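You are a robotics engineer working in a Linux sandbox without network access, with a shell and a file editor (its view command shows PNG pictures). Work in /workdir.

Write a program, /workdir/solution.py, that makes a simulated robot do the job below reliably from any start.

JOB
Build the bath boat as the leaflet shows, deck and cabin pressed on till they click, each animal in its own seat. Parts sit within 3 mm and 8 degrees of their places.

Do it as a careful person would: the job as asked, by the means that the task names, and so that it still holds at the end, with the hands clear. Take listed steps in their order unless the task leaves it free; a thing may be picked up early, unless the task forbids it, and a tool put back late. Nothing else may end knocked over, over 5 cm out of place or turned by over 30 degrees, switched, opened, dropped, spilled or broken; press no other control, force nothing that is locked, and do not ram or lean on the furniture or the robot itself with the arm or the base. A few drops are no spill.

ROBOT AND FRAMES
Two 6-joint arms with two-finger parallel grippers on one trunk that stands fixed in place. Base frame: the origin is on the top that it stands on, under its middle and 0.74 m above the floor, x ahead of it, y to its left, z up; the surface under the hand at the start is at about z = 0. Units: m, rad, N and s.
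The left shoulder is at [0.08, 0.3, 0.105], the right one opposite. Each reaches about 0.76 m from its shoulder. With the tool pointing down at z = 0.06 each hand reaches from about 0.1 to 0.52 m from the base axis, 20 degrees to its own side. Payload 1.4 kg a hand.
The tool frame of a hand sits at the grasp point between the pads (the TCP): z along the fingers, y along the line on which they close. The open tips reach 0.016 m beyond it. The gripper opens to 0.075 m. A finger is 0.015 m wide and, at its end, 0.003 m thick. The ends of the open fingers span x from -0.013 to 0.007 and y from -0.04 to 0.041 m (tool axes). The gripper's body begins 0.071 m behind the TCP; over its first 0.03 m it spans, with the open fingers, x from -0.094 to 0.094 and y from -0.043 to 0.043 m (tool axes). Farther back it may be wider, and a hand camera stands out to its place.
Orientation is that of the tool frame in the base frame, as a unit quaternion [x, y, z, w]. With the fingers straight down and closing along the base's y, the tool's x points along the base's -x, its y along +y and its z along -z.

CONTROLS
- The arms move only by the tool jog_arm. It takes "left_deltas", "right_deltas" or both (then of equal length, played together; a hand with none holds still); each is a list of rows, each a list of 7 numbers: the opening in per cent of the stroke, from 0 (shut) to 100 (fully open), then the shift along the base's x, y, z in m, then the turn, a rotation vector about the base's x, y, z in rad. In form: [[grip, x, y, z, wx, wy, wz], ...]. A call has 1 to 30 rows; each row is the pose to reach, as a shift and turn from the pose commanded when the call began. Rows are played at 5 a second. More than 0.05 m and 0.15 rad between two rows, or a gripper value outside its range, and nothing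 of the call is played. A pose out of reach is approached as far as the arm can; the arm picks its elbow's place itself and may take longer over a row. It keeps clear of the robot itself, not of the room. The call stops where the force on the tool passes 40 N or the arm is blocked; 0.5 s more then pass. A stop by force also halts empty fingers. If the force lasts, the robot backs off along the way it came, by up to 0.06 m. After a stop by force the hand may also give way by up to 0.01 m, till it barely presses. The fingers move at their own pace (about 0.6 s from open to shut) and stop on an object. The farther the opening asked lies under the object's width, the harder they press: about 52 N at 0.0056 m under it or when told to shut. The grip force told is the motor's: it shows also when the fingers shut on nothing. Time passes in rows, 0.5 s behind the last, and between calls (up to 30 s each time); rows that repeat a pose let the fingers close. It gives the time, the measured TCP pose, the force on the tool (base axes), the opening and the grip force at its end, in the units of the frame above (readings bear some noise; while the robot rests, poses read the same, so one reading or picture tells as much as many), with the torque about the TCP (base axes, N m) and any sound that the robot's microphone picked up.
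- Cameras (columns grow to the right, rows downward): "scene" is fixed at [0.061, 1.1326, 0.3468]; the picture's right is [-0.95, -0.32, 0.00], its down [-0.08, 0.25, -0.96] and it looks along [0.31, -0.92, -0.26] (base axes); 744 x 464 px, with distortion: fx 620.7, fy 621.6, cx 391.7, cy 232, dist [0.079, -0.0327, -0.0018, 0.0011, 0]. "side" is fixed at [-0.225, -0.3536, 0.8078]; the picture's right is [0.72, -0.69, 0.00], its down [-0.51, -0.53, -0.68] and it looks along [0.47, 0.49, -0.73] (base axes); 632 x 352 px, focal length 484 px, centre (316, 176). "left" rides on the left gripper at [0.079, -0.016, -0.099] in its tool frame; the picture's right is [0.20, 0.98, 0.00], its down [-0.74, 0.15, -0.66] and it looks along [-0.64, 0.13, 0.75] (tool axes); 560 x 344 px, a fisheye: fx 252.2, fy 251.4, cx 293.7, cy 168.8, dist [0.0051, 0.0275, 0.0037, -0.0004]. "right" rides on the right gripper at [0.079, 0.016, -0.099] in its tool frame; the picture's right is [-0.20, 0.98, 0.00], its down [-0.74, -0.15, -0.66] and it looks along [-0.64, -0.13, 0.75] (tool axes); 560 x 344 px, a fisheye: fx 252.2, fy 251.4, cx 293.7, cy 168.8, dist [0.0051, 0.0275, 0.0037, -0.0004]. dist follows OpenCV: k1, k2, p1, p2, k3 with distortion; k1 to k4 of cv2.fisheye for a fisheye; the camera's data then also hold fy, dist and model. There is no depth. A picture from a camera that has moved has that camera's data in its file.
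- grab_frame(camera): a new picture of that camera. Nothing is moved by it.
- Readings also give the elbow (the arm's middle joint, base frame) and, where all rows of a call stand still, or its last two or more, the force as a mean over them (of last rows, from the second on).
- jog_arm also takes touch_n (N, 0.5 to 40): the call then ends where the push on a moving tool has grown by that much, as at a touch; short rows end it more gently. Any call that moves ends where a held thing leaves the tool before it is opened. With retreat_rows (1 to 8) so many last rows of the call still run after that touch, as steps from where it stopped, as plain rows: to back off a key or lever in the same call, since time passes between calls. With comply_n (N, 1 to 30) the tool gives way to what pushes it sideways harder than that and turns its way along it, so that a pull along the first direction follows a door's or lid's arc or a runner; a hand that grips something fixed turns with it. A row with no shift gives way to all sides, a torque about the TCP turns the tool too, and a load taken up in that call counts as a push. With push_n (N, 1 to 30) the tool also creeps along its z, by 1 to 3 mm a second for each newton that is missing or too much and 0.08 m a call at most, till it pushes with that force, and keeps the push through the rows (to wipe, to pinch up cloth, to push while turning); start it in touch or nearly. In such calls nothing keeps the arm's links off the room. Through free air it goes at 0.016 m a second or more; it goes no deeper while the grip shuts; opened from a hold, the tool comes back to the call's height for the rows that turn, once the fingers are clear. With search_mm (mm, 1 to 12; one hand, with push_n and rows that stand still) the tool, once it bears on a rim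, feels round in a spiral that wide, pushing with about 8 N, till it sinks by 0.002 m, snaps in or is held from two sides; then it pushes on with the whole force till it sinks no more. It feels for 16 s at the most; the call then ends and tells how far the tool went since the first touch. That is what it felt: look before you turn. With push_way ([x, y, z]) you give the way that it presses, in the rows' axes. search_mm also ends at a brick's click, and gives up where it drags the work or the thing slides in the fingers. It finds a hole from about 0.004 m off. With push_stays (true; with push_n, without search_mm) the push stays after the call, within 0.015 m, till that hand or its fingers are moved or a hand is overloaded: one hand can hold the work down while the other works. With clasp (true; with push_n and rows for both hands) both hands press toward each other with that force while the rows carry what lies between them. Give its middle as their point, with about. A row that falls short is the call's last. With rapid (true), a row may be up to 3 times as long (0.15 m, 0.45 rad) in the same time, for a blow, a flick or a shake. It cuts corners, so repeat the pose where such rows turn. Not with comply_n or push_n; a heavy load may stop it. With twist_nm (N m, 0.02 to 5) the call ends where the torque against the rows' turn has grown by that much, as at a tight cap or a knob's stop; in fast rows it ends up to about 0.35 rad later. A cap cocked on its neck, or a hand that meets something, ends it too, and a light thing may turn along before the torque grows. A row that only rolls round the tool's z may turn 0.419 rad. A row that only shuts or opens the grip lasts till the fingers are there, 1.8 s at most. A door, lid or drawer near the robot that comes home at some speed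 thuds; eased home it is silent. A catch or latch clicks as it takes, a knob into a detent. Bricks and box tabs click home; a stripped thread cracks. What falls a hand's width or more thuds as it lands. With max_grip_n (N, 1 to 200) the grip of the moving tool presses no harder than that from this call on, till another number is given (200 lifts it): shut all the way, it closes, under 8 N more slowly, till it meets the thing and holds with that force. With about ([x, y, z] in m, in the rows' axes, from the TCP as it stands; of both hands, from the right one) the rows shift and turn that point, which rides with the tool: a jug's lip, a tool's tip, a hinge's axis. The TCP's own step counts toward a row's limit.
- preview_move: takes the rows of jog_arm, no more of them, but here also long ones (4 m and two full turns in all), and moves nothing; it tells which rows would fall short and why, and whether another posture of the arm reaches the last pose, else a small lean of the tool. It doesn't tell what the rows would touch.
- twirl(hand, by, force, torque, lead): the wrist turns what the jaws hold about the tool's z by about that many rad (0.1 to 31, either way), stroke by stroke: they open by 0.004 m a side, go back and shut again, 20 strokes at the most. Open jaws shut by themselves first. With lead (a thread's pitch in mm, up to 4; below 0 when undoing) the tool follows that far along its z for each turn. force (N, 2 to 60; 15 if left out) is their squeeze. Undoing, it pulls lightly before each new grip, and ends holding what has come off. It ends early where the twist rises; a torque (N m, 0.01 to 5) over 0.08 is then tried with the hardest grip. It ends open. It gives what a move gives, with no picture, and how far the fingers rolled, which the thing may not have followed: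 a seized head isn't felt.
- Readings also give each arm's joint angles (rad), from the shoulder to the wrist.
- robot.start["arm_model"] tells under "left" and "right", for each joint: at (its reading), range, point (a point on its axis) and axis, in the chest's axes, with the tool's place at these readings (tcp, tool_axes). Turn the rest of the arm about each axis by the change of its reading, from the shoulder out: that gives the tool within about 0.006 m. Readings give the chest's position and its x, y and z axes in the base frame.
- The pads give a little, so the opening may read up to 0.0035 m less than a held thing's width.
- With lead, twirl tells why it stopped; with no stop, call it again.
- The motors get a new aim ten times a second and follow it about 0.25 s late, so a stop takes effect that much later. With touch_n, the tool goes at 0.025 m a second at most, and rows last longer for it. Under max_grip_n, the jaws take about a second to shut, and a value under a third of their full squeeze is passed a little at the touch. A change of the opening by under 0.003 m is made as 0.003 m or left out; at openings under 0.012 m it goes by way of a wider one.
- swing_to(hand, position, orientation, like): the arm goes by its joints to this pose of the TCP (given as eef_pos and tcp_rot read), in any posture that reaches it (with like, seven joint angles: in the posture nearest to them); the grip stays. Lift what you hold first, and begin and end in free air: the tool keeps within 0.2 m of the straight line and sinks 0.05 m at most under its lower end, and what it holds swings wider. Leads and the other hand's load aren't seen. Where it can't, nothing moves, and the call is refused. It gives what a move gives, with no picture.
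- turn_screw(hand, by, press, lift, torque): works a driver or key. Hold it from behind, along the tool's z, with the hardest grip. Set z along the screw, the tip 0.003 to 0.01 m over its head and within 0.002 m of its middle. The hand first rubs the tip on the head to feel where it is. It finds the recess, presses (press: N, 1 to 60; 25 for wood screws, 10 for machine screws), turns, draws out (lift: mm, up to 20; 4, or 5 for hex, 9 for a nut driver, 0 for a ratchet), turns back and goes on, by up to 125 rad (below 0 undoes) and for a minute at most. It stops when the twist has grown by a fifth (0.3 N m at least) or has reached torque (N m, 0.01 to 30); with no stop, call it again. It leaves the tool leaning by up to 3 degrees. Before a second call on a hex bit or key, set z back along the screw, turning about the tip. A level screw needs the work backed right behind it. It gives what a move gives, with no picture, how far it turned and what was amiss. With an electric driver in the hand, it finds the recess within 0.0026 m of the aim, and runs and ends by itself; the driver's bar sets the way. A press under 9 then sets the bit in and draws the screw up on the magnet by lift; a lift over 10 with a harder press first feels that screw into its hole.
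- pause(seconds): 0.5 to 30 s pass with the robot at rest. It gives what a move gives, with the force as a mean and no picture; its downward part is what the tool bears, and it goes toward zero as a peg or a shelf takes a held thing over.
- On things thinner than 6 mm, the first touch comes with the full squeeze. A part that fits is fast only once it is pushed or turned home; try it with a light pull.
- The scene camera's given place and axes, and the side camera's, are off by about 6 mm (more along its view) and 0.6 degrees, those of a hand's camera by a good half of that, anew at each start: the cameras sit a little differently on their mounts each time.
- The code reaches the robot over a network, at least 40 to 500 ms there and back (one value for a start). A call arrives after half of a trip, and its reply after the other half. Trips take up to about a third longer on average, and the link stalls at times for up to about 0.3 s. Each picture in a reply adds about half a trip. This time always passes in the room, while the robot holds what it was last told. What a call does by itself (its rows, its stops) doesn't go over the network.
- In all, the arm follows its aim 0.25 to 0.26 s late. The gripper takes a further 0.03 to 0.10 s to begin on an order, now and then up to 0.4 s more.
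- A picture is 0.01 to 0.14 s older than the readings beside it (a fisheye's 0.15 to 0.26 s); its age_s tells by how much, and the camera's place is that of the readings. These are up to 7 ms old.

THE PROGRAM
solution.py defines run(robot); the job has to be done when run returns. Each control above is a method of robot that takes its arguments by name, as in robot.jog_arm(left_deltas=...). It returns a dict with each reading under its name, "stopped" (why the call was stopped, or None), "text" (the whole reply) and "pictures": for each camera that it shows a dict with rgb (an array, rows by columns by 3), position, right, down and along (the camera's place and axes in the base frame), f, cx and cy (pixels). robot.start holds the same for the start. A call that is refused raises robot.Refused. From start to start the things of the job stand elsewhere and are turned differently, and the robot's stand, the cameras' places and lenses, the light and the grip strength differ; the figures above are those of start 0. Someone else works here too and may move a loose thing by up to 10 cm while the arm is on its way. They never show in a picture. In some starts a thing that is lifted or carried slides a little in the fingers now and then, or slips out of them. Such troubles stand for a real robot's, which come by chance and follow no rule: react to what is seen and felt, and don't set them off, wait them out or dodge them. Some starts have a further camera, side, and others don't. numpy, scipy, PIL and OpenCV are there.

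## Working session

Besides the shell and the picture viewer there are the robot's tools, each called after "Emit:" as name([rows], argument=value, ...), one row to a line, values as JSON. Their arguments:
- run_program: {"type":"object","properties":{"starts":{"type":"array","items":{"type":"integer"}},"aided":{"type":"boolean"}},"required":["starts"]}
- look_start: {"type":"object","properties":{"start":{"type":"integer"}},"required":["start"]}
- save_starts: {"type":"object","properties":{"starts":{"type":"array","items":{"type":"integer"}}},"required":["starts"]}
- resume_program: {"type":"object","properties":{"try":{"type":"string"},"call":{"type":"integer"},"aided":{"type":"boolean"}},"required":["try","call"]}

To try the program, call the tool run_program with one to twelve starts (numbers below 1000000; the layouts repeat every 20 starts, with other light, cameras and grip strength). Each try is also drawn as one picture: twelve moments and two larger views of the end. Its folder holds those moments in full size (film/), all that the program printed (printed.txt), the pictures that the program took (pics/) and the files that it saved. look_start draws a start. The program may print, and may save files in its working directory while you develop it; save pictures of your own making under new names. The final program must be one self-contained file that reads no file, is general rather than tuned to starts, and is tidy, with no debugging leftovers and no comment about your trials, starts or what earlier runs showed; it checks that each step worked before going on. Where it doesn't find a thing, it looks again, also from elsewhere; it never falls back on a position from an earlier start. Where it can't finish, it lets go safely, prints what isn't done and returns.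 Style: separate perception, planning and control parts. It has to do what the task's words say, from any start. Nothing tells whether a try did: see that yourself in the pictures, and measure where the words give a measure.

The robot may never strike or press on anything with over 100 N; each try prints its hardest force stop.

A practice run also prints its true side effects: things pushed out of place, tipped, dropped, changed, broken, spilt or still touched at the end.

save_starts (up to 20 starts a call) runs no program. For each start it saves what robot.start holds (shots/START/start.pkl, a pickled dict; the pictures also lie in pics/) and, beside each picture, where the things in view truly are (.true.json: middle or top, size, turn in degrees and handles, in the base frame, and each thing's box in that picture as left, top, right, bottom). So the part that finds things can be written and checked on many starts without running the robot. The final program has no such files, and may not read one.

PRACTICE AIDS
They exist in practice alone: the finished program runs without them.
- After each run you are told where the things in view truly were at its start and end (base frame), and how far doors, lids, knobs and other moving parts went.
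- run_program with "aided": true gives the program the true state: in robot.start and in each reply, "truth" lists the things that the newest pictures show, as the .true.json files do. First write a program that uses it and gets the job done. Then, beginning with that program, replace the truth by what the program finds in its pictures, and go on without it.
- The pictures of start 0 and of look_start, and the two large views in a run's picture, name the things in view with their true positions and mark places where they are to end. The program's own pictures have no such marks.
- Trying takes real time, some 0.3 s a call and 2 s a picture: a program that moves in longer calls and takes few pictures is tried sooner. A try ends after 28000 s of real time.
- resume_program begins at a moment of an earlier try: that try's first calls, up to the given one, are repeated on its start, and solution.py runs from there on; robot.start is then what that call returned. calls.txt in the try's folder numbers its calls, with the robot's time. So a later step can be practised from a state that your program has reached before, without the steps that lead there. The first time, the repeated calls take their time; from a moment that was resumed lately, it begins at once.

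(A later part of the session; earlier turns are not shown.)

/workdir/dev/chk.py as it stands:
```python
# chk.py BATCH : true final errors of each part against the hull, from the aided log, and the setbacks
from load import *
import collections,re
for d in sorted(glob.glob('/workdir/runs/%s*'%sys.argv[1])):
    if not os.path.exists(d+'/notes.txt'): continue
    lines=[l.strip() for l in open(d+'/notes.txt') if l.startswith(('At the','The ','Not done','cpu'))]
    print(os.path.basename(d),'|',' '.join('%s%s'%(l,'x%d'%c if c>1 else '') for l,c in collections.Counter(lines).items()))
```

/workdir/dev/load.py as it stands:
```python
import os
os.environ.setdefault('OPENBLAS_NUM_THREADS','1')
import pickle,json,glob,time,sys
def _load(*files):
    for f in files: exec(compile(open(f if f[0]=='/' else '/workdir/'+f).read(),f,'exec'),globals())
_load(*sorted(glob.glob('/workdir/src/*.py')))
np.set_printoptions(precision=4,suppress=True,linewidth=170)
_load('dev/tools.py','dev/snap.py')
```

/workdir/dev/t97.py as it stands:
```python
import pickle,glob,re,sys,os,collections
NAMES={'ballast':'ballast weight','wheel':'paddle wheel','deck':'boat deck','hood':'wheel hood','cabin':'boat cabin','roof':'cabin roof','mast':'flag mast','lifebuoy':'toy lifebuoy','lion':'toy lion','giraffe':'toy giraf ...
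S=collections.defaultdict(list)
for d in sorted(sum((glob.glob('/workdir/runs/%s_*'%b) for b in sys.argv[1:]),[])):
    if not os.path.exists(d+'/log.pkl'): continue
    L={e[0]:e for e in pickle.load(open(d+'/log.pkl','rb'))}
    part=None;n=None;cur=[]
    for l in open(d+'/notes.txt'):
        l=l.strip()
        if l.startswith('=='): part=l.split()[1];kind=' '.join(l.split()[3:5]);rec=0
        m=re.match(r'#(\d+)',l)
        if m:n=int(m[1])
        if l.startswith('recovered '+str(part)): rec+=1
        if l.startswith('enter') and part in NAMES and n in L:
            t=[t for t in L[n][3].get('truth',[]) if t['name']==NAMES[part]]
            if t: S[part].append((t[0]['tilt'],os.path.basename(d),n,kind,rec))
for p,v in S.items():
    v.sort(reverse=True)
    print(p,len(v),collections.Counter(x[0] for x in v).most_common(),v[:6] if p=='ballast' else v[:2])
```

Emit:
run_program(starts=[226,227,228,229,230,231], aided=true)

```text
start 226: the program ran to its end; ended at 1032 s after 520 calls; force stops 0; side effects: none; picture: runs/043_start226/film.png
truly, at the start (base frame, m): boat hull middle [0.388, 0.095, 0.02], turned -132.0 degrees; ballast weight middle [0.379, -0.083, 0.008], turned 61.0 degrees; paddle wheel middle [0.576, 0.277, 0.022], turned -117.0 degrees; wheel hood middle [0.168, -0.061, 0.008], turned 144.0 degrees; cabin roof middle [0.58, 0.43, 0.012], turned -65.0 degrees; boat funnel middle [0.361, -0.161, 0.017], turned -152.0 degrees; boat funnel middle [0.254, -0.244, 0.017], turned -51.0 degrees; flag mast middle [0.461, -0.009, 0.034], turned 168.0 degrees; toy lifebuoy middle [0.282, -0.1, 0.005], turned 58.0 degrees; toy lion middle [0.292, 0.137, 0.026], turned 68.0 degrees; toy giraffe middle [0.319,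 -0.246, 0.035], turned -78.0 degrees; toy fox middle [0.401, -0.282, 0.027], turned 40.0 degrees; boat deck middle [0.613, 0.138, 0.013], turned -135.0 degrees; boat cabin middle [0.136, 0.133, 0.017], turned 173.0 degrees; boat leaflet middle [0.591, -0.121, 0.133], turned -137.0 degrees
truly, at the end (base frame, m): boat hull middle [0.333, 0.3, 0.02], turned 120.0 degrees; ballast weight middle [0.328, 0.308, 0.012], turned 120.0 degrees; paddle wheel middle [0.386, 0.206, 0.03], turned 120.0 degrees; wheel hood middle [0.386, 0.207, 0.053], turned -60.0 degrees; cabin roof middle [0.352, 0.266, 0.085], turned -60.0 degrees; boat funnel middle [0.363, 0.247, 0.102], turned -123.0 degrees; boat funnel middle [0.341, 0.285, 0.102], turned 95.0 degrees; flag mast middle [0.356, 0.259, 0.119], turned 119.0 degrees; toy lifebuoy middle [0.28, 0.392, 0.05], turned 135.0 degrees; toy lion middle [0.301, 0.355, 0.071], turned 119.0 degrees; toy giraffe middle [0.302, 0.31, 0.08], turned 119.0 degrees; toy fox middle [0.339, 0.331, 0.072], turned 116.0 degrees; boat deck middle [0.333, 0.299, 0.048], turned 120.0 degrees; boat cabin middle [0.352, 0.266, 0.062], turned 120.0 degrees; boat leaflet middle [0.591, -0.121, 0.133], turned -137.0 degrees
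The boat is built.
cpu 196 calls 520 rss 520

start 227: the program ran to its end; ended at 960 s after 488 calls; force stops 0; side effects: none; picture: runs/043_start227/film.png
truly, at the start (base frame, m): boat hull middle [0.382, 0.068, 0.02], turned -136.0 degrees; ballast weight middle [0.401, -0.045, 0.008], turned -52.0 degrees; paddle wheel middle [0.249, 0.118, 0.022], turned 145.0 degrees; wheel hood middle [0.324, -0.141, 0.008], turned -139.0 degrees; cabin roof middle [0.586, 0.373, 0.012], turned -179.0 degrees; boat funnel middle [0.088, 0.025, 0.017], turned -87.0 degrees; boat funnel middle [0.498, 0.184, 0.017], turned 159.0 degrees; flag mast middle [0.153, -0.11, 0.034], turned -50.0 degrees; toy lifebuoy middle [0.487, 0.323, 0.005], turned 135.0 degrees; toy lion middle [0.212, -0.068, 0.026], turned -69.0 degrees; toy giraffe middle [0.143, 0.225, 0.035], turned -152.0 degrees; toy fox middle [0.08, -0.039, 0.027], turned -71.0 degrees; boat deck middle [0.558, 0.065, 0.013], turned -139.0 degrees; boat cabin middle [-0.078, -0.114, 0.017], turned -170.0 degrees; boat leaflet middle [0.603, -0.135, 0.133], turned -136.0 degrees
truly, at the end (base frame, m): boat hull middle [0.319, 0.253, 0.02], turned -60.0 degrees; ballast weight middle [0.324, 0.244, 0.012], turned -59.0 degrees; paddle wheel middle [0.265, 0.345, 0.03], turned 120.0 degrees; wheel hood middle [0.265, 0.345, 0.053], turned -60.0 degrees; cabin roof middle [0.299, 0.286, 0.085], turned 120.0 degrees; boat funnel middle [0.31, 0.266, 0.102], turned 46.0 degrees; boat funnel middle [0.288, 0.305, 0.102], turned 176.0 degrees; flag mast middle [0.295, 0.293, 0.119], turned -60.0 degrees; toy lifebuoy middle [0.372, 0.161, 0.05], turned 75.0 degrees; toy lion middle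 [0.351, 0.198, 0.071], turned -59.0 degrees; toy giraffe middle [0.349, 0.243, 0.08], turned -61.0 degrees; toy fox middle [0.313, 0.221, 0.072], turned -57.0 degrees; boat deck middle [0.319, 0.253, 0.048], turned -60.0 degrees; boat cabin middle [0.3, 0.286, 0.062], turned 120.0 degrees; boat leaflet middle [0.603, -0.135, 0.133], turned -136.0 degrees
The boat is built.
cpu 188 calls 488 rss 486

start 228: the program ran to its end; ended at 931 s after 444 calls; force stops 0; side effects: none; picture: runs/043_start228/film.png
truly, at the start (base frame, m): boat hull middle [0.373, 0.135, 0.02], turned -135.0 degrees; ballast weight middle [0.277, -0.081, 0.008], turned -34.0 degrees; paddle wheel middle [0.303, 0.392, 0.022], turned -130.0 degrees; wheel hood middle [0.207, 0.147, 0.008], turned 43.0 degrees; cabin roof middle [0.739, 0.322, 0.012], turned -93.0 degrees; boat funnel middle [0.201, 0.281, 0.017], turned 58.0 degrees; boat funnel middle [0.235, -0.175, 0.017], turned -70.0 degrees; flag mast middle [0.291, 0.208, 0.034], turned 174.0 degrees; toy lifebuoy middle [0.237, -0.004, 0.005], turned 135.0 degrees; toy lion middle [0.058, -0.076, 0.026], turned 105.0 degrees; toy giraffe middle [0.186, 0.058, 0.035], turned -28.0 degrees; toy fox middle [0.172, -0.019, 0.027], turned -146.0 degrees; boat deck middle [0.456, 0.453, 0.013], turned 134.0 degrees; boat cabin middle [0.059, 0.09, 0.017], turned 119.0 degrees; boat leaflet middle [0.595, -0.021, 0.133], turned -142.0 degrees
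truly, at the end (base frame, m): boat hull middle [0.375, 0.132, 0.02], turned -135.0 degrees; ballast weight middle [0.367, 0.125, 0.012], turned 45.0 degrees; paddle wheel middle [0.45, 0.208, 0.03], turned -135.0 degrees; wheel hood middle [0.45, 0.208, 0.053], turned 45.0 degrees; cabin roof middle [0.401, 0.16, 0.085], turned -134.0 degrees; boat funnel middle [0.385, 0.144, 0.102], turned -7.0 degrees; boat funnel middle [0.416, 0.176, 0.102], turned -10.0 degrees; flag mast middle [0.406, 0.165, 0.119], turned -135.0 degrees; toy lifebuoy middle [0.299, 0.057, 0.05], turned 150.0 degrees; toy lion middle [0.33, 0.087, 0.071], turned -135.0 degrees; toy giraffe middle [0.373, 0.1, 0.08], turned -134.0 degrees; toy fox middle [0.342, 0.13, 0.072], turned -136.0 degrees; boat deck middle [0.375, 0.133, 0.048], turned -135.0 degrees; boat cabin middle [0.402, 0.16, 0.062], turned -134.0 degrees
The boat is built.
cpu 189 calls 444 rss 367

start 229: the program ran to its end; ended at 1404 s after 657 calls; force stops 0; side effects: none; picture: runs/043_start229/film.png
truly, at the start (base frame, m): boat hull middle [0.49, -0.066, 0.02], turned -180.0 degrees; ballast weight middle [0.143, -0.241, 0.008], turned -133.0 degrees; paddle wheel middle [0.695, -0.039, 0.022], turned 100.0 degrees; wheel hood middle [0.26, -0.183, 0.008], turned -90.0 degrees; cabin roof middle [0.729, 0.129, 0.012], turned -20.0 degrees; boat funnel middle [0.424, -0.194, 0.017], turned 170.0 degrees; boat funnel middle [0.346, -0.207, 0.017], turned 43.0 degrees; flag mast middle [0.43, 0.085, 0.034], turned 118.0 degrees; toy lifebuoy middle [0.525, 0.023, 0.005], turned 24.0 degrees; toy lion middle [0.375, 0.132, 0.026], turned 147.0 degrees; toy giraffe middle [0.006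, -0.136, 0.035], turned 111.0 degrees; toy fox middle [0.217, 0.1, 0.027], turned 58.0 degrees; boat deck middle [0.682, -0.19, 0.013], turned 179.0 degrees; boat cabin middle [0.263, -0.018, 0.017], turned -158.0 degrees; boat leaflet middle [0.453, -0.363, 0.133], turned -179.0 degrees
truly, at the end (base frame, m): boat hull middle [0.295, 0.169, 0.02], turned 89.0 degrees; ballast weight middle [0.294, 0.179, 0.012], turned 89.0 degrees; paddle wheel middle [0.293, 0.061, 0.03], turned 89.0 degrees; wheel hood middle [0.293, 0.061, 0.053], turned -91.0 degrees; cabin roof middle [0.294, 0.13, 0.085], turned -91.0 degrees; boat funnel middle [0.294, 0.108, 0.102], turned -150.0 degrees; boat funnel middle [0.294, 0.152, 0.102], turned 94.0 degrees; flag mast middle [0.294, 0.122, 0.119], turned 88.0 degrees; toy lifebuoy middle [0.296, 0.275, 0.05], turned 60.0 degrees; toy lion middle [0.295, 0.232, 0.071], turned 89.0 degrees; toy giraffe middle [0.273, 0.193, 0.08], turned 89.0 degrees; toy fox middle [0.317, 0.192, 0.072], turned 85.0 degrees; boat deck middle [0.295, 0.168, 0.048], turned 89.0 degrees; boat cabin middle [0.294, 0.13, 0.062], turned -91.0 degrees; boat leaflet middle [0.453, -0.363, 0.133], turned -179.0 degrees
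The boat is built.
cpu 271 calls 657 rss 465

start 230: the program ran to its end; ended at 903 s after 462 calls; force stops 0; side effects: none; picture: runs/043_start230/film.png
truly, at the start (base frame, m): boat hull middle [0.293, -0.279, 0.02], turned -3.0 degrees; ballast weight middle [0.31, -0.722, 0.008], turned -179.0 degrees; paddle wheel middle [0.359, -0.16, 0.022], turned 138.0 degrees; wheel hood middle [0.499, -0.576, 0.008], turned 101.0 degrees; cabin roof middle [0.245, 0.178, 0.012], turned -173.0 degrees; boat funnel middle [0.224, -0.509, 0.017], turned 41.0 degrees; boat funnel middle [0.352, -0.578, 0.017], turned -11.0 degrees; flag mast middle [0.474, -0.646, 0.034], turned -174.0 degrees; toy lifebuoy middle [0.389, -0.375, 0.005], turned 121.0 degrees; toy lion middle [0.239, -0.64, 0.026], turned -33.0 degrees; toy giraffe middle [0.375, -0.688, 0.035], turned 125.0 degrees; toy fox middle [0.234, -0.461, 0.027], turned -38.0 degrees; boat deck middle [0.369, 0.042, 0.013], turned -9.0 degrees; boat cabin middle [0.395, -0.515, 0.017], turned -100.0 degrees
truly, at the end (base frame, m): boat hull middle [0.187, -0.052, 0.02], turned -59.0 degrees; ballast weight middle [0.192, -0.061, 0.012], turned -59.0 degrees; paddle wheel middle [0.131, 0.04, 0.03], turned -59.0 degrees; wheel hood middle [0.132, 0.04, 0.053], turned 121.0 degrees; cabin roof middle [0.166, -0.019, 0.085], turned 121.0 degrees; boat funnel middle [0.155, 0.0, 0.102], turned 177.0 degrees; boat funnel middle [0.177, -0.037, 0.102], turned 99.0 degrees; flag mast middle [0.162, -0.011, 0.119], turned -63.0 degrees; toy lifebuoy middle [0.241, -0.143, 0.05], turned 166.0 degrees; toy lion middle [0.22, -0.106, 0.071], turned -59.0 degrees; toy giraffe middle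 [0.217, -0.061, 0.08], turned -59.0 degrees; toy fox middle [0.181, -0.084, 0.072], turned -58.0 degrees; boat deck middle [0.186, -0.052, 0.048], turned -59.0 degrees; boat cabin middle [0.167, -0.019, 0.062], turned 121.0 degrees
The boat is built.
cpu 146 calls 462 rss 414

start 231: the program ran to its end; ended at 1220 s after 554 calls; force stops 0; side effects: none; picture: runs/043_start231/film.png
truly, at the start (base frame, m): boat hull middle [0.358, 0.367, 0.02], turned -47.0 degrees; ballast weight middle [0.174, -0.111, 0.008], turned -130.0 degrees; paddle wheel middle [0.639, 0.414, 0.022], turned 57.0 degrees; wheel hood middle [0.153, -0.225, 0.008], turned -142.0 degrees; cabin roof middle [0.514, 0.485, 0.012], turned -46.0 degrees; boat funnel middle [0.371, -0.174, 0.017], turned -35.0 degrees; boat funnel middle [0.379, 0.171, 0.017], turned 106.0 degrees; flag mast middle [0.442, -0.281, 0.034], turned 117.0 degrees; toy lifebuoy middle [0.222, 0.274, 0.005], turned 116.0 degrees; toy lion middle [0.228, -0.07, 0.026], turned 39.0 degrees; toy giraffe middle [0.025, -0.172, 0.035], turned 131.0 degrees; toy fox middle [0.316, -0.113, 0.027], turned -162.0 degrees; boat deck middle [0.534, 0.164, 0.013], turned -139.0 degrees; boat cabin middle [0.323, 0.114, 0.017], turned 170.0 degrees; boat leaflet middle [0.605, -0.027, 0.133], turned -135.0 degrees
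truly, at the end (base frame, m): boat hull middle [0.395, 0.372, 0.02], turned -15.0 degrees; ballast weight middle [0.405, 0.37, 0.012], turned -15.0 degrees; paddle wheel middle [0.291, 0.401, 0.03], turned -15.0 degrees; wheel hood middle [0.292, 0.399, 0.053], turned -15.0 degrees; cabin roof middle [0.357, 0.383, 0.085], turned -15.0 degrees; boat funnel middle [0.336, 0.389, 0.102], turned -10.0 degrees; boat funnel middle [0.379, 0.377, 0.102], turned 93.0 degrees; flag mast middle [0.349, 0.385, 0.119], turned -15.0 degrees; toy lifebuoy middle [0.498, 0.346, 0.05], turned 90.0 degrees; toy lion middle [0.457, 0.356, 0.071], turned -13.0 degrees; toy giraffe middle [0.424, 0.388, 0.08], turned -14.0 degrees; toy fox middle [0.414, 0.345, 0.072], turned -11.0 degrees; boat deck middle [0.395, 0.373, 0.048], turned -15.0 degrees; boat cabin middle [0.358, 0.382, 0.062], turned 165.0 degrees
The boat is built.
cpu 193 calls 554 rss 506
```

Emit:
run_program(starts=[232,233,234,235,236,237], aided=true)

```text
start 232: the program ran to its end; ended at 1142 s after 551 calls; force stops 0; side effects: none; picture: runs/044_start232/film.png
truly, at the start (base frame, m): boat hull middle [0.436, 0.134, 0.02], turned -139.0 degrees; ballast weight middle [0.268, 0.007, 0.008], turned -16.0 degrees; paddle wheel middle [0.445, 0.423, 0.022], turned -164.0 degrees; wheel hood middle [0.268, -0.169, 0.008], turned -57.0 degrees; cabin roof middle [0.589, 0.525, 0.012], turned 151.0 degrees; boat funnel middle [0.196, 0.082, 0.017], turned -178.0 degrees; boat funnel middle [0.307, 0.121, 0.017], turned 164.0 degrees; flag mast middle [0.269, 0.234, 0.034], turned -125.0 degrees; toy lifebuoy middle [0.4, 0.294, 0.005], turned 132.0 degrees; toy lion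 middle [0.326, -0.314, 0.026], turned -170.0 degrees; toy giraffe middle [0.344, 0.25, 0.035], turned 27.0 degrees; toy fox middle [0.104, 0.18, 0.027], turned -81.0 degrees; boat deck middle [0.616, 0.15, 0.013], turned -135.0 degrees; boat cabin middle [0.417, -0.054, 0.017], turned -17.0 degrees; boat leaflet middle [0.57, -0.163, 0.133], turned -136.0 degrees
truly, at the end (base frame, m): boat hull middle [0.438, 0.134, 0.02], turned -139.0 degrees; ballast weight middle [0.429, 0.127, 0.012], turned 41.0 degrees; paddle wheel middle [0.519, 0.204, 0.03], turned -139.0 degrees; wheel hood middle [0.518, 0.205, 0.053], turned 41.0 degrees; cabin roof middle [0.467, 0.159, 0.085], turned 41.0 degrees; boat funnel middle [0.484, 0.173, 0.102], turned -131.0 degrees; boat funnel middle [0.45, 0.144, 0.102], turned 169.0 degrees; flag mast middle [0.473, 0.164, 0.119], turned -142.0 degrees; toy lifebuoy middle [0.358, 0.063, 0.05], turned 131.0 degrees; toy lion middle [0.39, 0.092, 0.071], turned -138.0 degrees; toy giraffe middle [0.434, 0.102, 0.08], turned -140.0 degrees; toy fox middle [0.405, 0.134, 0.072], turned -139.0 degrees; boat deck middle [0.438, 0.134, 0.048], turned -139.0 degrees; boat cabin middle [0.467, 0.159, 0.062], turned 41.0 degrees; boat leaflet middle [0.57, -0.163, 0.133], turned -136.0 degrees
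The boat is built.
cpu 240 calls 551 rss 499

start 233: the program ran to its end; ended at 893 s after 453 calls; force stops 0; side effects: none; picture: runs/044_start233/film.png
truly, at the start (base frame, m): boat hull middle [0.366, 0.29, 0.02], turned -90.0 degrees; ballast weight middle [0.283, 0.324, 0.008], turned -125.0 degrees; paddle wheel middle [0.316, 0.517, 0.022], turned -106.0 degrees; wheel hood middle [0.276, -0.201, 0.008], turned -27.0 degrees; cabin roof middle [0.292, 0.636, 0.012], turned 140.0 degrees; boat funnel middle [0.447, 0.079, 0.017], turned -169.0 degrees; boat funnel middle [0.428, 0.124, 0.017], turned 81.0 degrees; flag mast middle [0.464, 0.195, 0.034], turned -58.0 degrees; toy lifebuoy middle [0.22, 0.401, 0.005], turned -35.0 degrees; toy lion middle [0.498, -0.014, 0.026], turned 169.0 degrees; toy giraffe middle [0.202, 0.058, 0.035], turned 45.0 degrees; toy fox middle [0.302, 0.124, 0.027], turned 39.0 degrees; boat deck middle [0.477, 0.473, 0.013], turned -89.0 degrees; boat cabin middle [0.331, 0.052, 0.017], turned 99.0 degrees; boat leaflet middle [0.664, 0.271, 0.133], turned -88.0 degrees
truly, at the end (base frame, m): boat hull middle [0.35, 0.252, 0.02], turned 30.0 degrees; ballast weight middle [0.358, 0.257, 0.012], turned -149.0 degrees; paddle wheel middle [0.257, 0.198, 0.03], turned -149.0 degrees; wheel hood middle [0.257, 0.198, 0.053], turned 31.0 degrees; cabin roof middle [0.317, 0.233, 0.085], turned 31.0 degrees; boat funnel middle [0.335, 0.245, 0.102], turned -153.0 degrees; boat funnel middle [0.297, 0.222, 0.102], turned 91.0 degrees; flag mast middle [0.31, 0.23, 0.119], turned 31.0 degrees; toy lifebuoy middle [0.441, 0.307, 0.05], turned -44.0 degrees; toy lion middle [0.405, 0.285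, 0.071], turned 29.0 degrees; toy giraffe middle [0.359, 0.283, 0.08], turned 30.0 degrees; toy fox middle [0.382, 0.247, 0.072], turned 28.0 degrees; boat deck middle [0.349, 0.252, 0.048], turned 31.0 degrees; boat cabin middle [0.316, 0.233, 0.062], turned -149.0 degrees
The boat is built.
cpu 171 calls 453 rss 408

start 234: the program ran to its end; ended at 1004 s after 521 calls; force stops 0; side effects: none; picture: runs/044_start234/film.png
truly, at the start (base frame, m): boat hull middle [0.324, 0.267, 0.02], turned -81.0 degrees; ballast weight middle [0.447, 0.206, 0.008], turned 38.0 degrees; paddle wheel middle [0.276, 0.71, 0.022], turned -63.0 degrees; wheel hood middle [0.314, -0.056, 0.008], turned -119.0 degrees; cabin roof middle [0.168, 0.532, 0.012], turned 4.0 degrees; boat funnel middle [0.215, 0.174, 0.017], turned 62.0 degrees; boat funnel middle [0.604, 0.014, 0.017], turned -3.0 degrees; flag mast middle [0.207, -0.122, 0.034], turned 22.0 degrees; toy lifebuoy middle [0.284, 0.078, 0.005], turned -27.0 degrees; toy lion middle [0.434, 0.314, 0.026], turned -104.0 degrees; toy giraffe middle [0.46, 0.033, 0.035], turned -162.0 degrees; toy fox middle [0.406, 0.074, 0.027], turned -26.0 degrees; boat deck middle [0.372, 0.535, 0.013], turned -24.0 degrees; boat cabin middle [0.496, -0.1, 0.017], turned -77.0 degrees; boat leaflet middle [0.654, 0.26, 0.133], turned -94.0 degrees
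truly, at the end (base frame, m): boat hull middle [0.314, 0.33, 0.02], turned -104.0 degrees; ballast weight middle [0.311, 0.32, 0.012], turned 76.0 degrees; paddle wheel middle [0.34, 0.434, 0.03], turned -104.0 degrees; wheel hood middle [0.34, 0.435, 0.053], turned -105.0 degrees; cabin roof middle [0.323, 0.368, 0.085], turned 75.0 degrees; boat funnel middle [0.318, 0.347, 0.102], turned 90.0 degrees; boat funnel middle [0.329, 0.389, 0.102], turned 94.0 degrees; flag mast middle [0.325, 0.375, 0.119], turned -105.0 degrees; toy lifebuoy middle [0.287, 0.227, 0.05], turned 0.0 degrees; toy lion middle [0.298, 0.268, 0.071], turned -105.0 degrees; toy giraffe middle [0.328, 0.301, 0.08], turned -106.0 degrees; toy fox middle [0.287, 0.312, 0.072], turned -106.0 degrees; boat deck middle [0.314, 0.33, 0.048], turned -105.0 degrees; boat cabin middle [0.323, 0.367, 0.062], turned 75.0 degrees
The boat is built.
cpu 202 calls 521 rss 402

start 235: the program ran to its end; ended at 1491 s after 670 calls; force stops 0; side effects: none; picture: runs/044_start235/film.png
truly, at the start (base frame, m): boat hull middle [0.236, 0.209, 0.02], turned -100.0 degrees; ballast weight middle [0.326, -0.224, 0.008], turned 139.0 degrees; paddle wheel middle [0.094, 0.127, 0.022], turned 31.0 degrees; wheel hood middle [0.406, -0.042, 0.008], turned -97.0 degrees; cabin roof middle [0.232, 0.541, 0.012], turned 49.0 degrees; boat funnel middle [0.338, 0.188, 0.017], turned -129.0 degrees; boat funnel middle [0.449, 0.223, 0.017], turned 97.0 degrees; flag mast middle [0.371, -0.345, 0.034], turned -11.0 degrees; toy lifebuoy middle [0.118, 0.454, 0.005], turned 115.0 degrees; toy lion middle [0.242, -0.158, 0.026], turned 98.0 degrees; toy giraffe middle [0.204,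 0.016, 0.035], turned 124.0 degrees; toy fox middle [0.103, -0.061, 0.027], turned -67.0 degrees; boat deck middle [0.484, 0.513, 0.013], turned -172.0 degrees; boat cabin middle [0.526, -0.265, 0.017], turned 40.0 degrees; boat leaflet middle [0.618, 0.114, 0.133], turned -89.0 degrees
truly, at the end (base frame, m): boat hull middle [0.324, 0.343, 0.02], turned 136.0 degrees; paddle wheel middle [0.401, 0.269, 0.03], turned -44.0 degrees; wheel hood middle [0.401, 0.269, 0.053], turned -44.0 degrees; cabin roof middle [0.351, 0.316, 0.085], turned -44.0 degrees; boat funnel middle [0.335, 0.331, 0.102], turned -92.0 degrees; boat funnel middle [0.367, 0.301, 0.102], turned 100.0 degrees; flag mast middle [0.357, 0.31, 0.119], turned 136.0 degrees; toy lifebuoy middle [0.247, 0.416, 0.05], turned 46.0 degrees; toy lion middle [0.278, 0.387, 0.071], turned 136.0 degrees; toy giraffe middle [0.292, 0.345, 0.08], turned 136.0 degrees; toy fox middle [0.322, 0.376, 0.072], turned 133.0 degrees; boat deck middle [0.324, 0.343, 0.048], turned 136.0 degrees; boat cabin middle [0.352, 0.317, 0.062], turned 136.0 degrees
The boat is built.
cpu 256 calls 670 rss 464

start 236: the program ran to its end; ended at 963 s after 473 calls; force stops 0; side effects: none; picture: runs/044_start236/film.png
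truly, at the start (base frame, m): boat hull middle [0.287, 0.316, 0.02], turned 129.0 degrees; ballast weight middle [0.215, 0.167, 0.008], turned 166.0 degrees; paddle wheel middle [0.505, 0.381, 0.022], turned -24.0 degrees; wheel hood middle [0.146, -0.149, 0.008], turned -58.0 degrees; cabin roof middle [0.663, 0.585, 0.012], turned 95.0 degrees; boat funnel middle [0.238, -0.015, 0.017], turned -32.0 degrees; boat funnel middle [0.348, -0.283, 0.017], turned -27.0 degrees; flag mast middle [0.036, -0.094, 0.034], turned 33.0 degrees; toy lifebuoy middle [0.573, 0.332, 0.005], turned 13.0 degrees; toy lion middle [0.43, 0.052, 0.026], turned 106.0 degrees; toy giraffe middle [0.314, 0.053, 0.035], turned 58.0 degrees; toy fox middle [0.162, 0.231, 0.027], turned 142.0 degrees; boat deck middle [0.589, 0.186, 0.013], turned -140.0 degrees; boat cabin middle [0.334, -0.086, 0.017], turned 152.0 degrees; boat leaflet middle [0.597, -0.046, 0.133], turned -135.0 degrees
truly, at the end (base frame, m): boat hull middle [0.351, 0.317, 0.02], turned 119.0 degrees; paddle wheel middle [0.403, 0.223, 0.03], turned -61.0 degrees; wheel hood middle [0.403, 0.223, 0.053], turned 119.0 degrees; cabin roof middle [0.37, 0.283, 0.085], turned 119.0 degrees; boat funnel middle [0.36, 0.302, 0.102], turned 5.0 degrees; boat funnel middle [0.381, 0.264, 0.102], turned 103.0 degrees; flag mast middle [0.374, 0.276, 0.119], turned 118.0 degrees; toy lifebuoy middle [0.299, 0.41, 0.05], turned 134.0 degrees; toy lion middle [0.321, 0.373, 0.071], turned 119.0 degrees; toy giraffe middle [0.321, 0.328, 0.08], turned 118.0 degrees; toy fox middle [0.359, 0.349, 0.072], turned 117.0 degrees; boat deck middle [0.352, 0.317, 0.048], turned 119.0 degrees; boat cabin middle [0.37, 0.283,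 0.062], turned 119.0 degrees
The boat is built.
cpu 181 calls 473 rss 461

start 237: the program ran to its end; ended at 1233 s after 477 calls; force stops 0; side effects: none; picture: runs/044_start237/film.png
truly, at the start (base frame, m): boat hull middle [0.429, 0.123, 0.02], turned -135.0 degrees; ballast weight middle [0.105, -0.195, 0.008], turned -145.0 degrees; paddle wheel middle [0.456, -0.011, 0.022], turned 92.0 degrees; wheel hood middle [0.271, 0.131, 0.008], turned 168.0 degrees; cabin roof middle [0.567, 0.309, 0.012], turned 52.0 degrees; boat funnel middle [0.211, -0.145, 0.017], turned 64.0 degrees; boat funnel middle [0.263, -0.166, 0.017], turned 89.0 degrees; flag mast middle [0.417, 0.231, 0.034], turned -63.0 degrees; toy lifebuoy middle [0.378, 0.31, 0.005], turned -131.0 degrees; toy lion middle [0.066, -0.074, 0.026], turned 134.0 degrees; toy giraffe middle [0.161, -0.084, 0.035], turned 44.0 degrees; toy fox middle [0.408, -0.095, 0.027], turned -78.0 degrees; boat deck middle [0.658, 0.17, 0.013], turned -133.0 degrees; boat cabin middle [0.343, -0.138, 0.017], turned 62.0 degrees; boat leaflet middle [0.612, -0.106, 0.133], turned -135.0 degrees
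truly, at the end (base frame, m): boat hull middle [0.217, 0.025, 0.02], turned -30.0 degrees; ballast weight middle [0.226, 0.02, 0.012], turned -30.0 degrees; paddle wheel middle [0.124, 0.078, 0.03], turned 150.0 degrees; wheel hood middle [0.123, 0.079, 0.053], turned 150.0 degrees; cabin roof middle [0.183, 0.045, 0.085], turned -30.0 degrees; boat funnel middle [0.202, 0.034, 0.102], turned 83.0 degrees; boat funnel middle [0.164, 0.056, 0.102], turned 128.0 degrees; flag mast middle [0.176, 0.049, 0.119], turned -30.0 degrees; toy lifebuoy middle [0.309, -0.029, 0.05], turned -120.0 degrees; toy lion middle [0.272, -0.007, 0.071], turned -30.0 degrees; toy giraffe middle [0.248, 0.032, 0.08], turned -31.0 degrees; toy fox middle [0.227, -0.005, 0.072], turned -31.0 degrees; boat deck middle [0.216, 0.026, 0.048], turned -30.0 degrees; boat cabin middle [0.183, 0.045, 0.062], turned -30.0 degrees; boat leaflet middle [0.612, -0.106, 0.133], turned -135.0 degrees
The boat is built.
cpu 211 calls 477 rss 378
```

Emit:
run_program(starts=[238,239,10003,52001,77002,91017], aided=true)

```text
start 238: the program ran to its end; ended at 1053 s after 500 calls; force stops 0; side effects: none; picture: runs/045_start238/film.png
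truly, at the start (base frame, m): boat hull middle [0.318, 0.15, 0.02], turned -91.0 degrees; ballast weight middle [0.301, -0.037, 0.008], turned 45.0 degrees; paddle wheel middle [0.146, 0.153, 0.022], turned -24.0 degrees; wheel hood middle [0.256, -0.267, 0.008], turned -89.0 degrees; cabin roof middle [0.323, 0.626, 0.012], turned 154.0 degrees; boat funnel middle [0.43, 0.096, 0.017], turned 149.0 degrees; boat funnel middle [0.189, 0.046, 0.017], turned -128.0 degrees; flag mast middle [0.423, -0.018, 0.034], turned -107.0 degrees; toy lifebuoy middle [0.146, 0.581, 0.005], turned 36.0 degrees; toy lion middle [0.474, 0.201, 0.026], turned -146.0 degrees; toy giraffe middle [0.153, -0.134, 0.035], turned 144.0 degrees; toy fox middle [0.106, -0.035, 0.027], turned -49.0 degrees; boat deck middle [0.349, 0.44, 0.013], turned -24.0 degrees; boat cabin middle [0.42, -0.19, 0.017], turned -48.0 degrees; boat leaflet middle [0.61, 0.125, 0.133], turned -91.0 degrees
truly, at the end (base frame, m): boat hull middle [0.304, 0.177, 0.02], turned -75.0 degrees; ballast weight middle [0.306, 0.167, 0.012], turned 105.0 degrees; paddle wheel middle [0.275, 0.281, 0.03], turned -75.0 degrees; wheel hood middle [0.275, 0.281, 0.053], turned 105.0 degrees; cabin roof middle [0.293, 0.215, 0.085], turned 105.0 degrees; boat funnel middle [0.287, 0.236, 0.102], turned 164.0 degrees; boat funnel middle [0.299, 0.194, 0.102], turned -72.0 degrees; flag mast middle [0.291, 0.223, 0.119], turned -74.0 degrees; toy lifebuoy middle [0.331, 0.074, 0.05], turned -75.0 degrees; toy lion middle [0.321, 0.117, 0.071], turned -75.0 degrees; toy giraffe middle [0.33, 0.16, 0.08], turned -75.0 degrees; toy fox middle [0.29, 0.148, 0.072], turned -74.0 degrees; boat deck middle [0.304, 0.178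, 0.048], turned -75.0 degrees; boat cabin middle [0.294, 0.214, 0.062], turned 105.0 degrees
The boat is built.
cpu 197 calls 500 rss 540

start 239: the program ran to its end; ended at 1474 s after 705 calls; force stops 0; side effects: none; picture: runs/045_start239/film.png
truly, at the start (base frame, m): boat hull middle [0.371, 0.185, 0.02], turned -90.0 degrees; ballast weight middle [0.429, -0.202, 0.008], turned 45.0 degrees; paddle wheel middle [0.211, 0.255, 0.022], turned 73.0 degrees; wheel hood middle [0.212, -0.205, 0.008], turned 144.0 degrees; cabin roof middle [0.309, 0.428, 0.012], turned -30.0 degrees; boat funnel middle [0.228, 0.192, 0.017], turned 52.0 degrees; boat funnel middle [0.522, -0.107, 0.017], turned -35.0 degrees; flag mast middle [0.481, -0.05, 0.034], turned -58.0 degrees; toy lifebuoy middle [0.242, 0.517, 0.005], turned 71.0 degrees; toy lion middle [0.579, -0.139, 0.026], turned -97.0 degrees; toy giraffe middle [0.51, 0.006, 0.035], turned -17.0 degrees; toy fox middle [0.355, 0.011, 0.027], turned -49.0 degrees; boat deck middle [0.486, 0.381, 0.013], turned -90.0 degrees; boat cabin middle [0.222, 0.076, 0.017], turned 105.0 degrees; boat leaflet middle [0.651, 0.188, 0.133], turned -89.0 degrees
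truly, at the end (base frame, m): boat hull middle [0.279, -0.067, 0.02], turned 0.0 degrees; ballast weight middle [0.29, -0.066, 0.012], turned 0.0 degrees; paddle wheel middle [0.172, -0.067, 0.03], turned 0.0 degrees; wheel hood middle [0.172, -0.068, 0.053], turned -179.0 degrees; cabin roof middle [0.241, -0.067, 0.085], turned -179.0 degrees; boat funnel middle [0.263, -0.067, 0.102], turned -1.0 degrees; boat funnel middle [0.219, -0.068, 0.102], turned 8.0 degrees; flag mast middle [0.233, -0.068, 0.119], turned 2.0 degrees; toy lifebuoy middle [0.385, -0.065, 0.05], turned -29.0 degrees; toy lion middle [0.342, -0.065, 0.071], turned 1.0 degrees; toy giraffe middle [0.303, -0.044, 0.08], turned -2.0 degrees; toy fox middle [0.304, -0.088, 0.072], turned -2.0 degrees; boat deck middle [0.279, -0.067, 0.048], turned 1.0 degrees; boat cabin middle [0.241, -0.067, 0.062], turned 1.0 degrees
The boat is built.
cpu 241 calls 705 rss 491

start 10003: the program ran to its end; ended at 1059 s after 464 calls; force stops 0; side effects: none; picture: runs/045_start10003/film.png
truly, at the start (base frame, m): boat hull middle [0.394, 0.159, 0.02], turned -135.0 degrees; ballast weight middle [0.337, -0.009, 0.008], turned 22.0 degrees; paddle wheel middle [0.412, 0.343, 0.022], turned 143.0 degrees; wheel hood middle [0.216, -0.045, 0.008], turned 22.0 degrees; cabin roof middle [0.303, 0.27, 0.012], turned 108.0 degrees; boat funnel middle [0.464, 0.008, 0.017], turned -88.0 degrees; boat funnel middle [0.421, 0.031, 0.017], turned 15.0 degrees; flag mast middle [0.217, 0.111, 0.034], turned -112.0 degrees; toy lifebuoy middle [0.589, 0.392, 0.005], turned -26.0 degrees; toy lion middle [0.029, -0.161, 0.026], turned -112.0 degrees; toy giraffe middle [0.288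, -0.158, 0.035], turned -113.0 degrees; toy fox middle [0.23, 0.232, 0.027], turned -176.0 degrees; boat deck middle [0.613, 0.209, 0.013], turned -135.0 degrees; boat cabin middle [0.125, 0.1, 0.017], turned 1.0 degrees; boat leaflet middle [0.601, -0.033, 0.133], turned -135.0 degrees
truly, at the end (base frame, m): boat hull middle [0.394, 0.156, 0.02], turned -135.0 degrees; ballast weight middle [0.387, 0.15, 0.012], turned 45.0 degrees; paddle wheel middle [0.47, 0.232, 0.03], turned -135.0 degrees; wheel hood middle [0.47, 0.232, 0.053], turned 44.0 degrees; cabin roof middle [0.421, 0.184, 0.085], turned 45.0 degrees; boat funnel middle [0.437, 0.2, 0.102], turned -66.0 degrees; boat funnel middle [0.406, 0.169, 0.102], turned 20.0 degrees; flag mast middle [0.427, 0.19, 0.119], turned -135.0 degrees; toy lifebuoy middle [0.319, 0.082, 0.05], turned -75.0 degrees; toy lion middle [0.35, 0.112, 0.071], turned -135.0 degrees; toy giraffe middle [0.392, 0.125, 0.08], turned -135.0 degrees; toy fox middle [0.362, 0.154, 0.072], turned -132.0 degrees; boat deck middle [0.394, 0.157, 0.048], turned -135.0 degrees; boat cabin middle [0.421, 0.184, 0.062], turned 45.0 degrees
The boat is built.
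cpu 199 calls 464 rss 472

start 52001: the program ran to its end; ended at 1239 s after 557 calls; force stops 0; side effects: none; picture: runs/045_start52001/film.png
truly, at the start (base frame, m): boat hull middle [0.331, -0.112, 0.02], turned -45.0 degrees; ballast weight middle [0.529, -0.089, 0.008], turned -106.0 degrees; paddle wheel middle [0.109, -0.049, 0.022], turned -33.0 degrees; wheel hood middle [0.506, -0.292, 0.008], turned 61.0 degrees; cabin roof middle [0.124, -0.171, 0.012], turned 108.0 degrees; boat funnel middle [0.701, -0.123, 0.017], turned -94.0 degrees; boat funnel middle [0.536, -0.205, 0.017], turned 84.0 degrees; flag mast middle [0.243, -0.144, 0.034], turned -120.0 degrees; toy lifebuoy middle [0.194, -0.229, 0.005], turned 129.0 degrees; toy lion middle [0.613, -0.288, 0.026], turned -46.0 degrees; toy giraffe middle [0.428, -0.094, 0.035], turned 112.0 degrees; toy fox middle [0.299, -0.282, 0.027], turned -2.0 degrees; boat deck middle [0.278, 0.119, 0.013], turned -44.0 degrees; boat cabin middle [0.484, -0.434, 0.017], turned -104.0 degrees; boat leaflet middle [0.559, 0.094, 0.133], turned -46.0 degrees
truly, at the end (base frame, m): boat hull middle [0.371, -0.138, 0.02], turned 141.0 degrees; ballast weight middle [0.363, -0.132, 0.012], turned 141.0 degrees; paddle wheel middle [0.455, -0.205, 0.03], turned 141.0 degrees; wheel hood middle [0.455, -0.205, 0.053], turned 142.0 degrees; cabin roof middle [0.401, -0.163, 0.085], turned 142.0 degrees; boat funnel middle [0.384, -0.149, 0.102], turned -52.0 degrees; boat funnel middle [0.419, -0.176, 0.102], turned 86.0 degrees; flag mast middle [0.408, -0.168, 0.119], turned 143.0 degrees; toy lifebuoy middle [0.288, -0.073, 0.05], turned -174.0 degrees; toy lion middle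 [0.321, -0.099, 0.071], turned 142.0 degrees; toy giraffe middle [0.339, -0.141, 0.08], turned 143.0 degrees; toy fox middle [0.366, -0.106, 0.072], turned 138.0 degrees; boat deck middle [0.371, -0.138, 0.048], turned 142.0 degrees; boat cabin middle [0.401, -0.162, 0.062], turned -38.0 degrees
The boat is built.
cpu 262 calls 557 rss 482

start 77002: the program ran to its end; ended at 1323 s after 553 calls; force stops 0; side effects: none; picture: runs/045_start77002/film.png
truly, at the start (base frame, m): boat hull middle [0.404, 0.106, 0.02], turned -137.0 degrees; ballast weight middle [0.405, -0.226, 0.008], turned 57.0 degrees; paddle wheel middle [0.553, 0.272, 0.022], turned -70.0 degrees; wheel hood middle [0.167, -0.088, 0.008], turned -40.0 degrees; cabin roof middle [0.336, 0.412, 0.012], turned 22.0 degrees; boat funnel middle [0.263, 0.24, 0.017], turned -4.0 degrees; boat funnel middle [0.33, -0.263, 0.017], turned -159.0 degrees; flag mast middle [0.344, 0.196, 0.034], turned -164.0 degrees; toy lifebuoy middle [0.383, 0.34, 0.005], turned 139.0 degrees; toy lion middle [0.166, 0.098, 0.026], turned -119.0 degrees; toy giraffe middle [0.207, -0.004, 0.035], turned 135.0 degrees; toy fox middle [0.186, 0.155, 0.027], turned 176.0 degrees; boat deck middle [0.627, 0.15, 0.013], turned -134.0 degrees; boat cabin middle [0.438, -0.062, 0.017], turned 83.0 degrees; boat leaflet middle [0.657, -0.078, 0.133], turned -133.0 degrees
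truly, at the end (base frame, m): boat hull middle [0.318, -0.051, 0.02], turned 75.0 degrees; ballast weight middle [0.321, -0.04, 0.012], turned 75.0 degrees; paddle wheel middle [0.29, -0.155, 0.03], turned -105.0 degrees; wheel hood middle [0.29, -0.154, 0.053], turned -105.0 degrees; cabin roof middle [0.308, -0.087, 0.085], turned -105.0 degrees; boat funnel middle [0.302, -0.109, 0.102], turned -72.0 degrees; boat funnel middle [0.313, -0.066, 0.102], turned -125.0 degrees; flag mast middle [0.306, -0.095, 0.119], turned 75.0 degrees; toy lifebuoy middle [0.345, 0.053, 0.05], turned 135.0 degrees; toy lion middle [0.334, 0.011, 0.071], turned 76.0 degrees; toy giraffe middle [0.304, -0.022, 0.08], turned 75.0 degrees; toy fox middle [0.345, -0.032, 0.072], turned 71.0 degrees; boat deck middle [0.318, -0.051, 0.048], turned 75.0 degrees; boat cabin middle [0.308, -0.088, 0.062], turned 75.0 degrees
The boat is built.
cpu 222 calls 553 rss 467

start 91017: the program ran to its end; ended at 1047 s after 488 calls; force stops 0; side effects: none; picture: runs/045_start91017/film.png
truly, at the start (base frame, m): boat hull middle [0.429, 0.123, 0.02], turned -135.0 degrees; ballast weight middle [0.105, -0.195, 0.008], turned -145.0 degrees; paddle wheel middle [0.456, -0.011, 0.022], turned 92.0 degrees; wheel hood middle [0.271, 0.131, 0.008], turned 168.0 degrees; cabin roof middle [0.567, 0.309, 0.012], turned 52.0 degrees; boat funnel middle [0.211, -0.145, 0.017], turned 64.0 degrees; boat funnel middle [0.263, -0.166, 0.017], turned 89.0 degrees; flag mast middle [0.417, 0.231, 0.034], turned -63.0 degrees; toy lifebuoy middle [0.378, 0.31, 0.005], turned -131.0 degrees; toy lion middle [0.066, -0.074, 0.026], turned 134.0 degrees; toy giraffe middle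 [0.161, -0.084, 0.035], turned 44.0 degrees; toy fox middle [0.408, -0.095, 0.027], turned -78.0 degrees; boat deck middle [0.658, 0.17, 0.013], turned -133.0 degrees; boat cabin middle [0.343, -0.138, 0.017], turned 62.0 degrees; boat leaflet middle [0.612, -0.106, 0.133], turned -135.0 degrees
truly, at the end (base frame, m): boat hull middle [0.212, 0.025, 0.02], turned -29.0 degrees; ballast weight middle [0.221, 0.019, 0.012], turned -29.0 degrees; paddle wheel middle [0.119, 0.076, 0.03], turned 151.0 degrees; wheel hood middle [0.119, 0.077, 0.053], turned 151.0 degrees; cabin roof middle [0.179, 0.044, 0.085], turned -29.0 degrees; boat funnel middle [0.198, 0.033, 0.102], turned 84.0 degrees; boat funnel middle [0.159, 0.055, 0.102], turned 135.0 degrees; flag mast middle [0.171, 0.048, 0.119], turned -29.0 degrees; toy lifebuoy middle [0.305, -0.028, 0.05], turned 105.0 degrees; toy lion middle [0.267, -0.006, 0.071], turned -29.0 degrees; toy giraffe middle [0.243, 0.032, 0.08], turned -30.0 degrees; toy fox middle [0.223, -0.006, 0.072], turned -28.0 degrees; boat deck middle [0.212, 0.025, 0.048], turned -29.0 degrees; boat cabin middle [0.179, 0.043, 0.062], turned 151.0 degrees; boat leaflet middle [0.612, -0.106, 0.133], turned -135.0 degrees
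The boat is built.
cpu 207 calls 488 rss 549
```

```bash
cd /workdir/dev; for b in 035 043 044 045; do python3 chk.py $b; done; python3 t97.py 043 044 045 | cut -c1-260
```

```text
035_start200 | At the ballast: the ballast isn't seen where it was. The boat is built. cpu 193 calls 448 rss 466
035_start204 | At the giraffe: the giraffe doesn't sit right. At the fox: the fox doesn't sit right. The boat is built. cpu 189 calls 565 rss 360
043_start226 | At the fore funnel: the left arm finds no way. At the fore funnel: the fore funnel isn't seen where it was. The boat is built. cpu 196 calls 520 rss 520
043_start227 | At the hull: the hull isn't seen where it was. At the ballast: the ballast isn't seen where it was. At the hood: the hood isn't seen where it was.x2 The boat is built. cpu 188 calls 488 rss 486
043_start228 | At the roof: the roof isn't seen where it was. At the lion: the right arm fell short. The boat is built. cpu 189 calls 444 rss 367
043_start229 | At the hull: the hull isn't seen where it was. At the hood: the hood isn't seen where it was. At the giraffe: the left arm finds no way. At the fox: the fox doesn't sit right. The boat is built. cpu 271 calls 657 rss 465
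043_start230 | The boat is built. cpu 146 calls 462 rss 414
043_start231 | At the fore funnel: the fore funnel isn't seen where it was. At the giraffe: the right arm fell short. The boat is built. cpu 193 calls 554 rss 506
044_start232 | At the roof: no grasp is in reach.x2 At the giraffe: the giraffe doesn't sit right. The boat is built. cpu 240 calls 551 rss 499
044_start233 | The boat is built. cpu 171 calls 453 rss 408
044_start234 | At the aft funnel: the aft funnel isn't seen where it was.x2 The boat is built. cpu 202 calls 521 rss 402
044_start235 | At the ballast: the ballast isn't seen where it was.x2 At the mast: the mast lies otherwise than planned for. At the lion: the lion doesn't sit right.x2 At the fox: the fox doesn't sit right. The boat is built. cpu 256 calls 670 rss 464
044_start236 | At the ballast: the ballast isn't seen where it was. At the hood: the hood isn't seen where it was. The boat is built. cpu 181 calls 473 rss 461
044_start237 | At the deck: the deck isn't seen where it was. At the fore funnel: the left arm finds no way. The boat is built. cpu 211 calls 477 rss 378
045_start10003 | At the deck: a pose is out of reach. At the roof: the roof isn't seen where it was. At the lion: the right arm fell short.x2 The boat is built. cpu 199 calls 464 rss 472
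045_start238 | At the hull: the hull isn't seen where it was. The boat is built. cpu 197 calls 500 rss 540
045_start239 | At the hood: the hood isn't seen where it was. At the giraffe: the giraffe doesn't sit right. At the fox: the fox doesn't sit right. The boat is built. cpu 241 calls 705 rss 491
045_start52001 | At the wheel: the wheel isn't seen where it was. The boat is built. cpu 262 calls 557 rss 482
045_start77002 | The boat is built. cpu 222 calls 553 rss 467
045_start91017 | At the cabin: the cabin isn't seen where it was. The boat is built. cpu 207 calls 488 rss 549
ballast 25 [(1, 11), (0, 11), (6, 1), (4, 1), (2, 1)] [(6, '044_start237', 63, 'r w17', 0), (4, '044_start236', 61, 'l w43', 0), (2, '043_start228', 30, 'l w17', 0), (1, '045_start77002', 79, 'r w17', 0), (1, '045_start239', 103, 'r w17', 0), (1, '045_start239
wheel 21 [(0, 12), (1, 8), (11, 1)] [(11, '045_start52001', 102, 'r w42', 0), (1, '045_start239', 130, 'l w42', 0)]
deck 18 [(0, 17), (1, 1)] [(1, '045_start239', 157, 'l w39', 0), (0, '045_start91017', 156, 'l w39', 0)]
hood 22 [(0, 18), (1, 3), (2, 1)] [(2, '045_start10003', 127, 'l w52', 0), (1, '045_start52001', 166, 'r w52', 0)]
cabin 21 [(0, 14), (1, 7)] [(1, '045_start52001', 197, 'r w48', 0), (1, '045_start10003', 153, 'l w48', 0)]
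roof 19 [(0, 9), (1, 8), (4, 1), (3, 1)] [(4, '043_start228', 190, 'l w10', 0), (3, '044_start232', 267, 'l w68', 0)]
mast 22 [(1, 11), (0, 7), (2, 2), (13, 1), (7, 1)] [(13, '045_start52001', 341, 'r w7', 0), (7, '045_start52001', 355, 'r w7', 0)]
lifebuoy 18 [(1, 10), (0, 8)] [(1, '045_start77002', 431, 'l w32', 0), (1, '045_start52001', 432, 'r w32', 0)]
lion 20 [(1, 11), (0, 9)] [(1, '045_start91017', 411, 'l w24', 0), (1, '045_start52001', 480, 'r w24', 0)]
giraffe 30 [(1, 14), (0, 14), (2, 2)] [(2, '043_start231', 479, 'l w24', 0), (2, '043_start227', 420, 'l w24', 0)]
fox 22 [(1, 10), (0, 9), (3, 2), (2, 1)] [(3, '045_start239', 647, 'l w24', 0), (3, '043_start229', 607, 'l w24', 0)]
```

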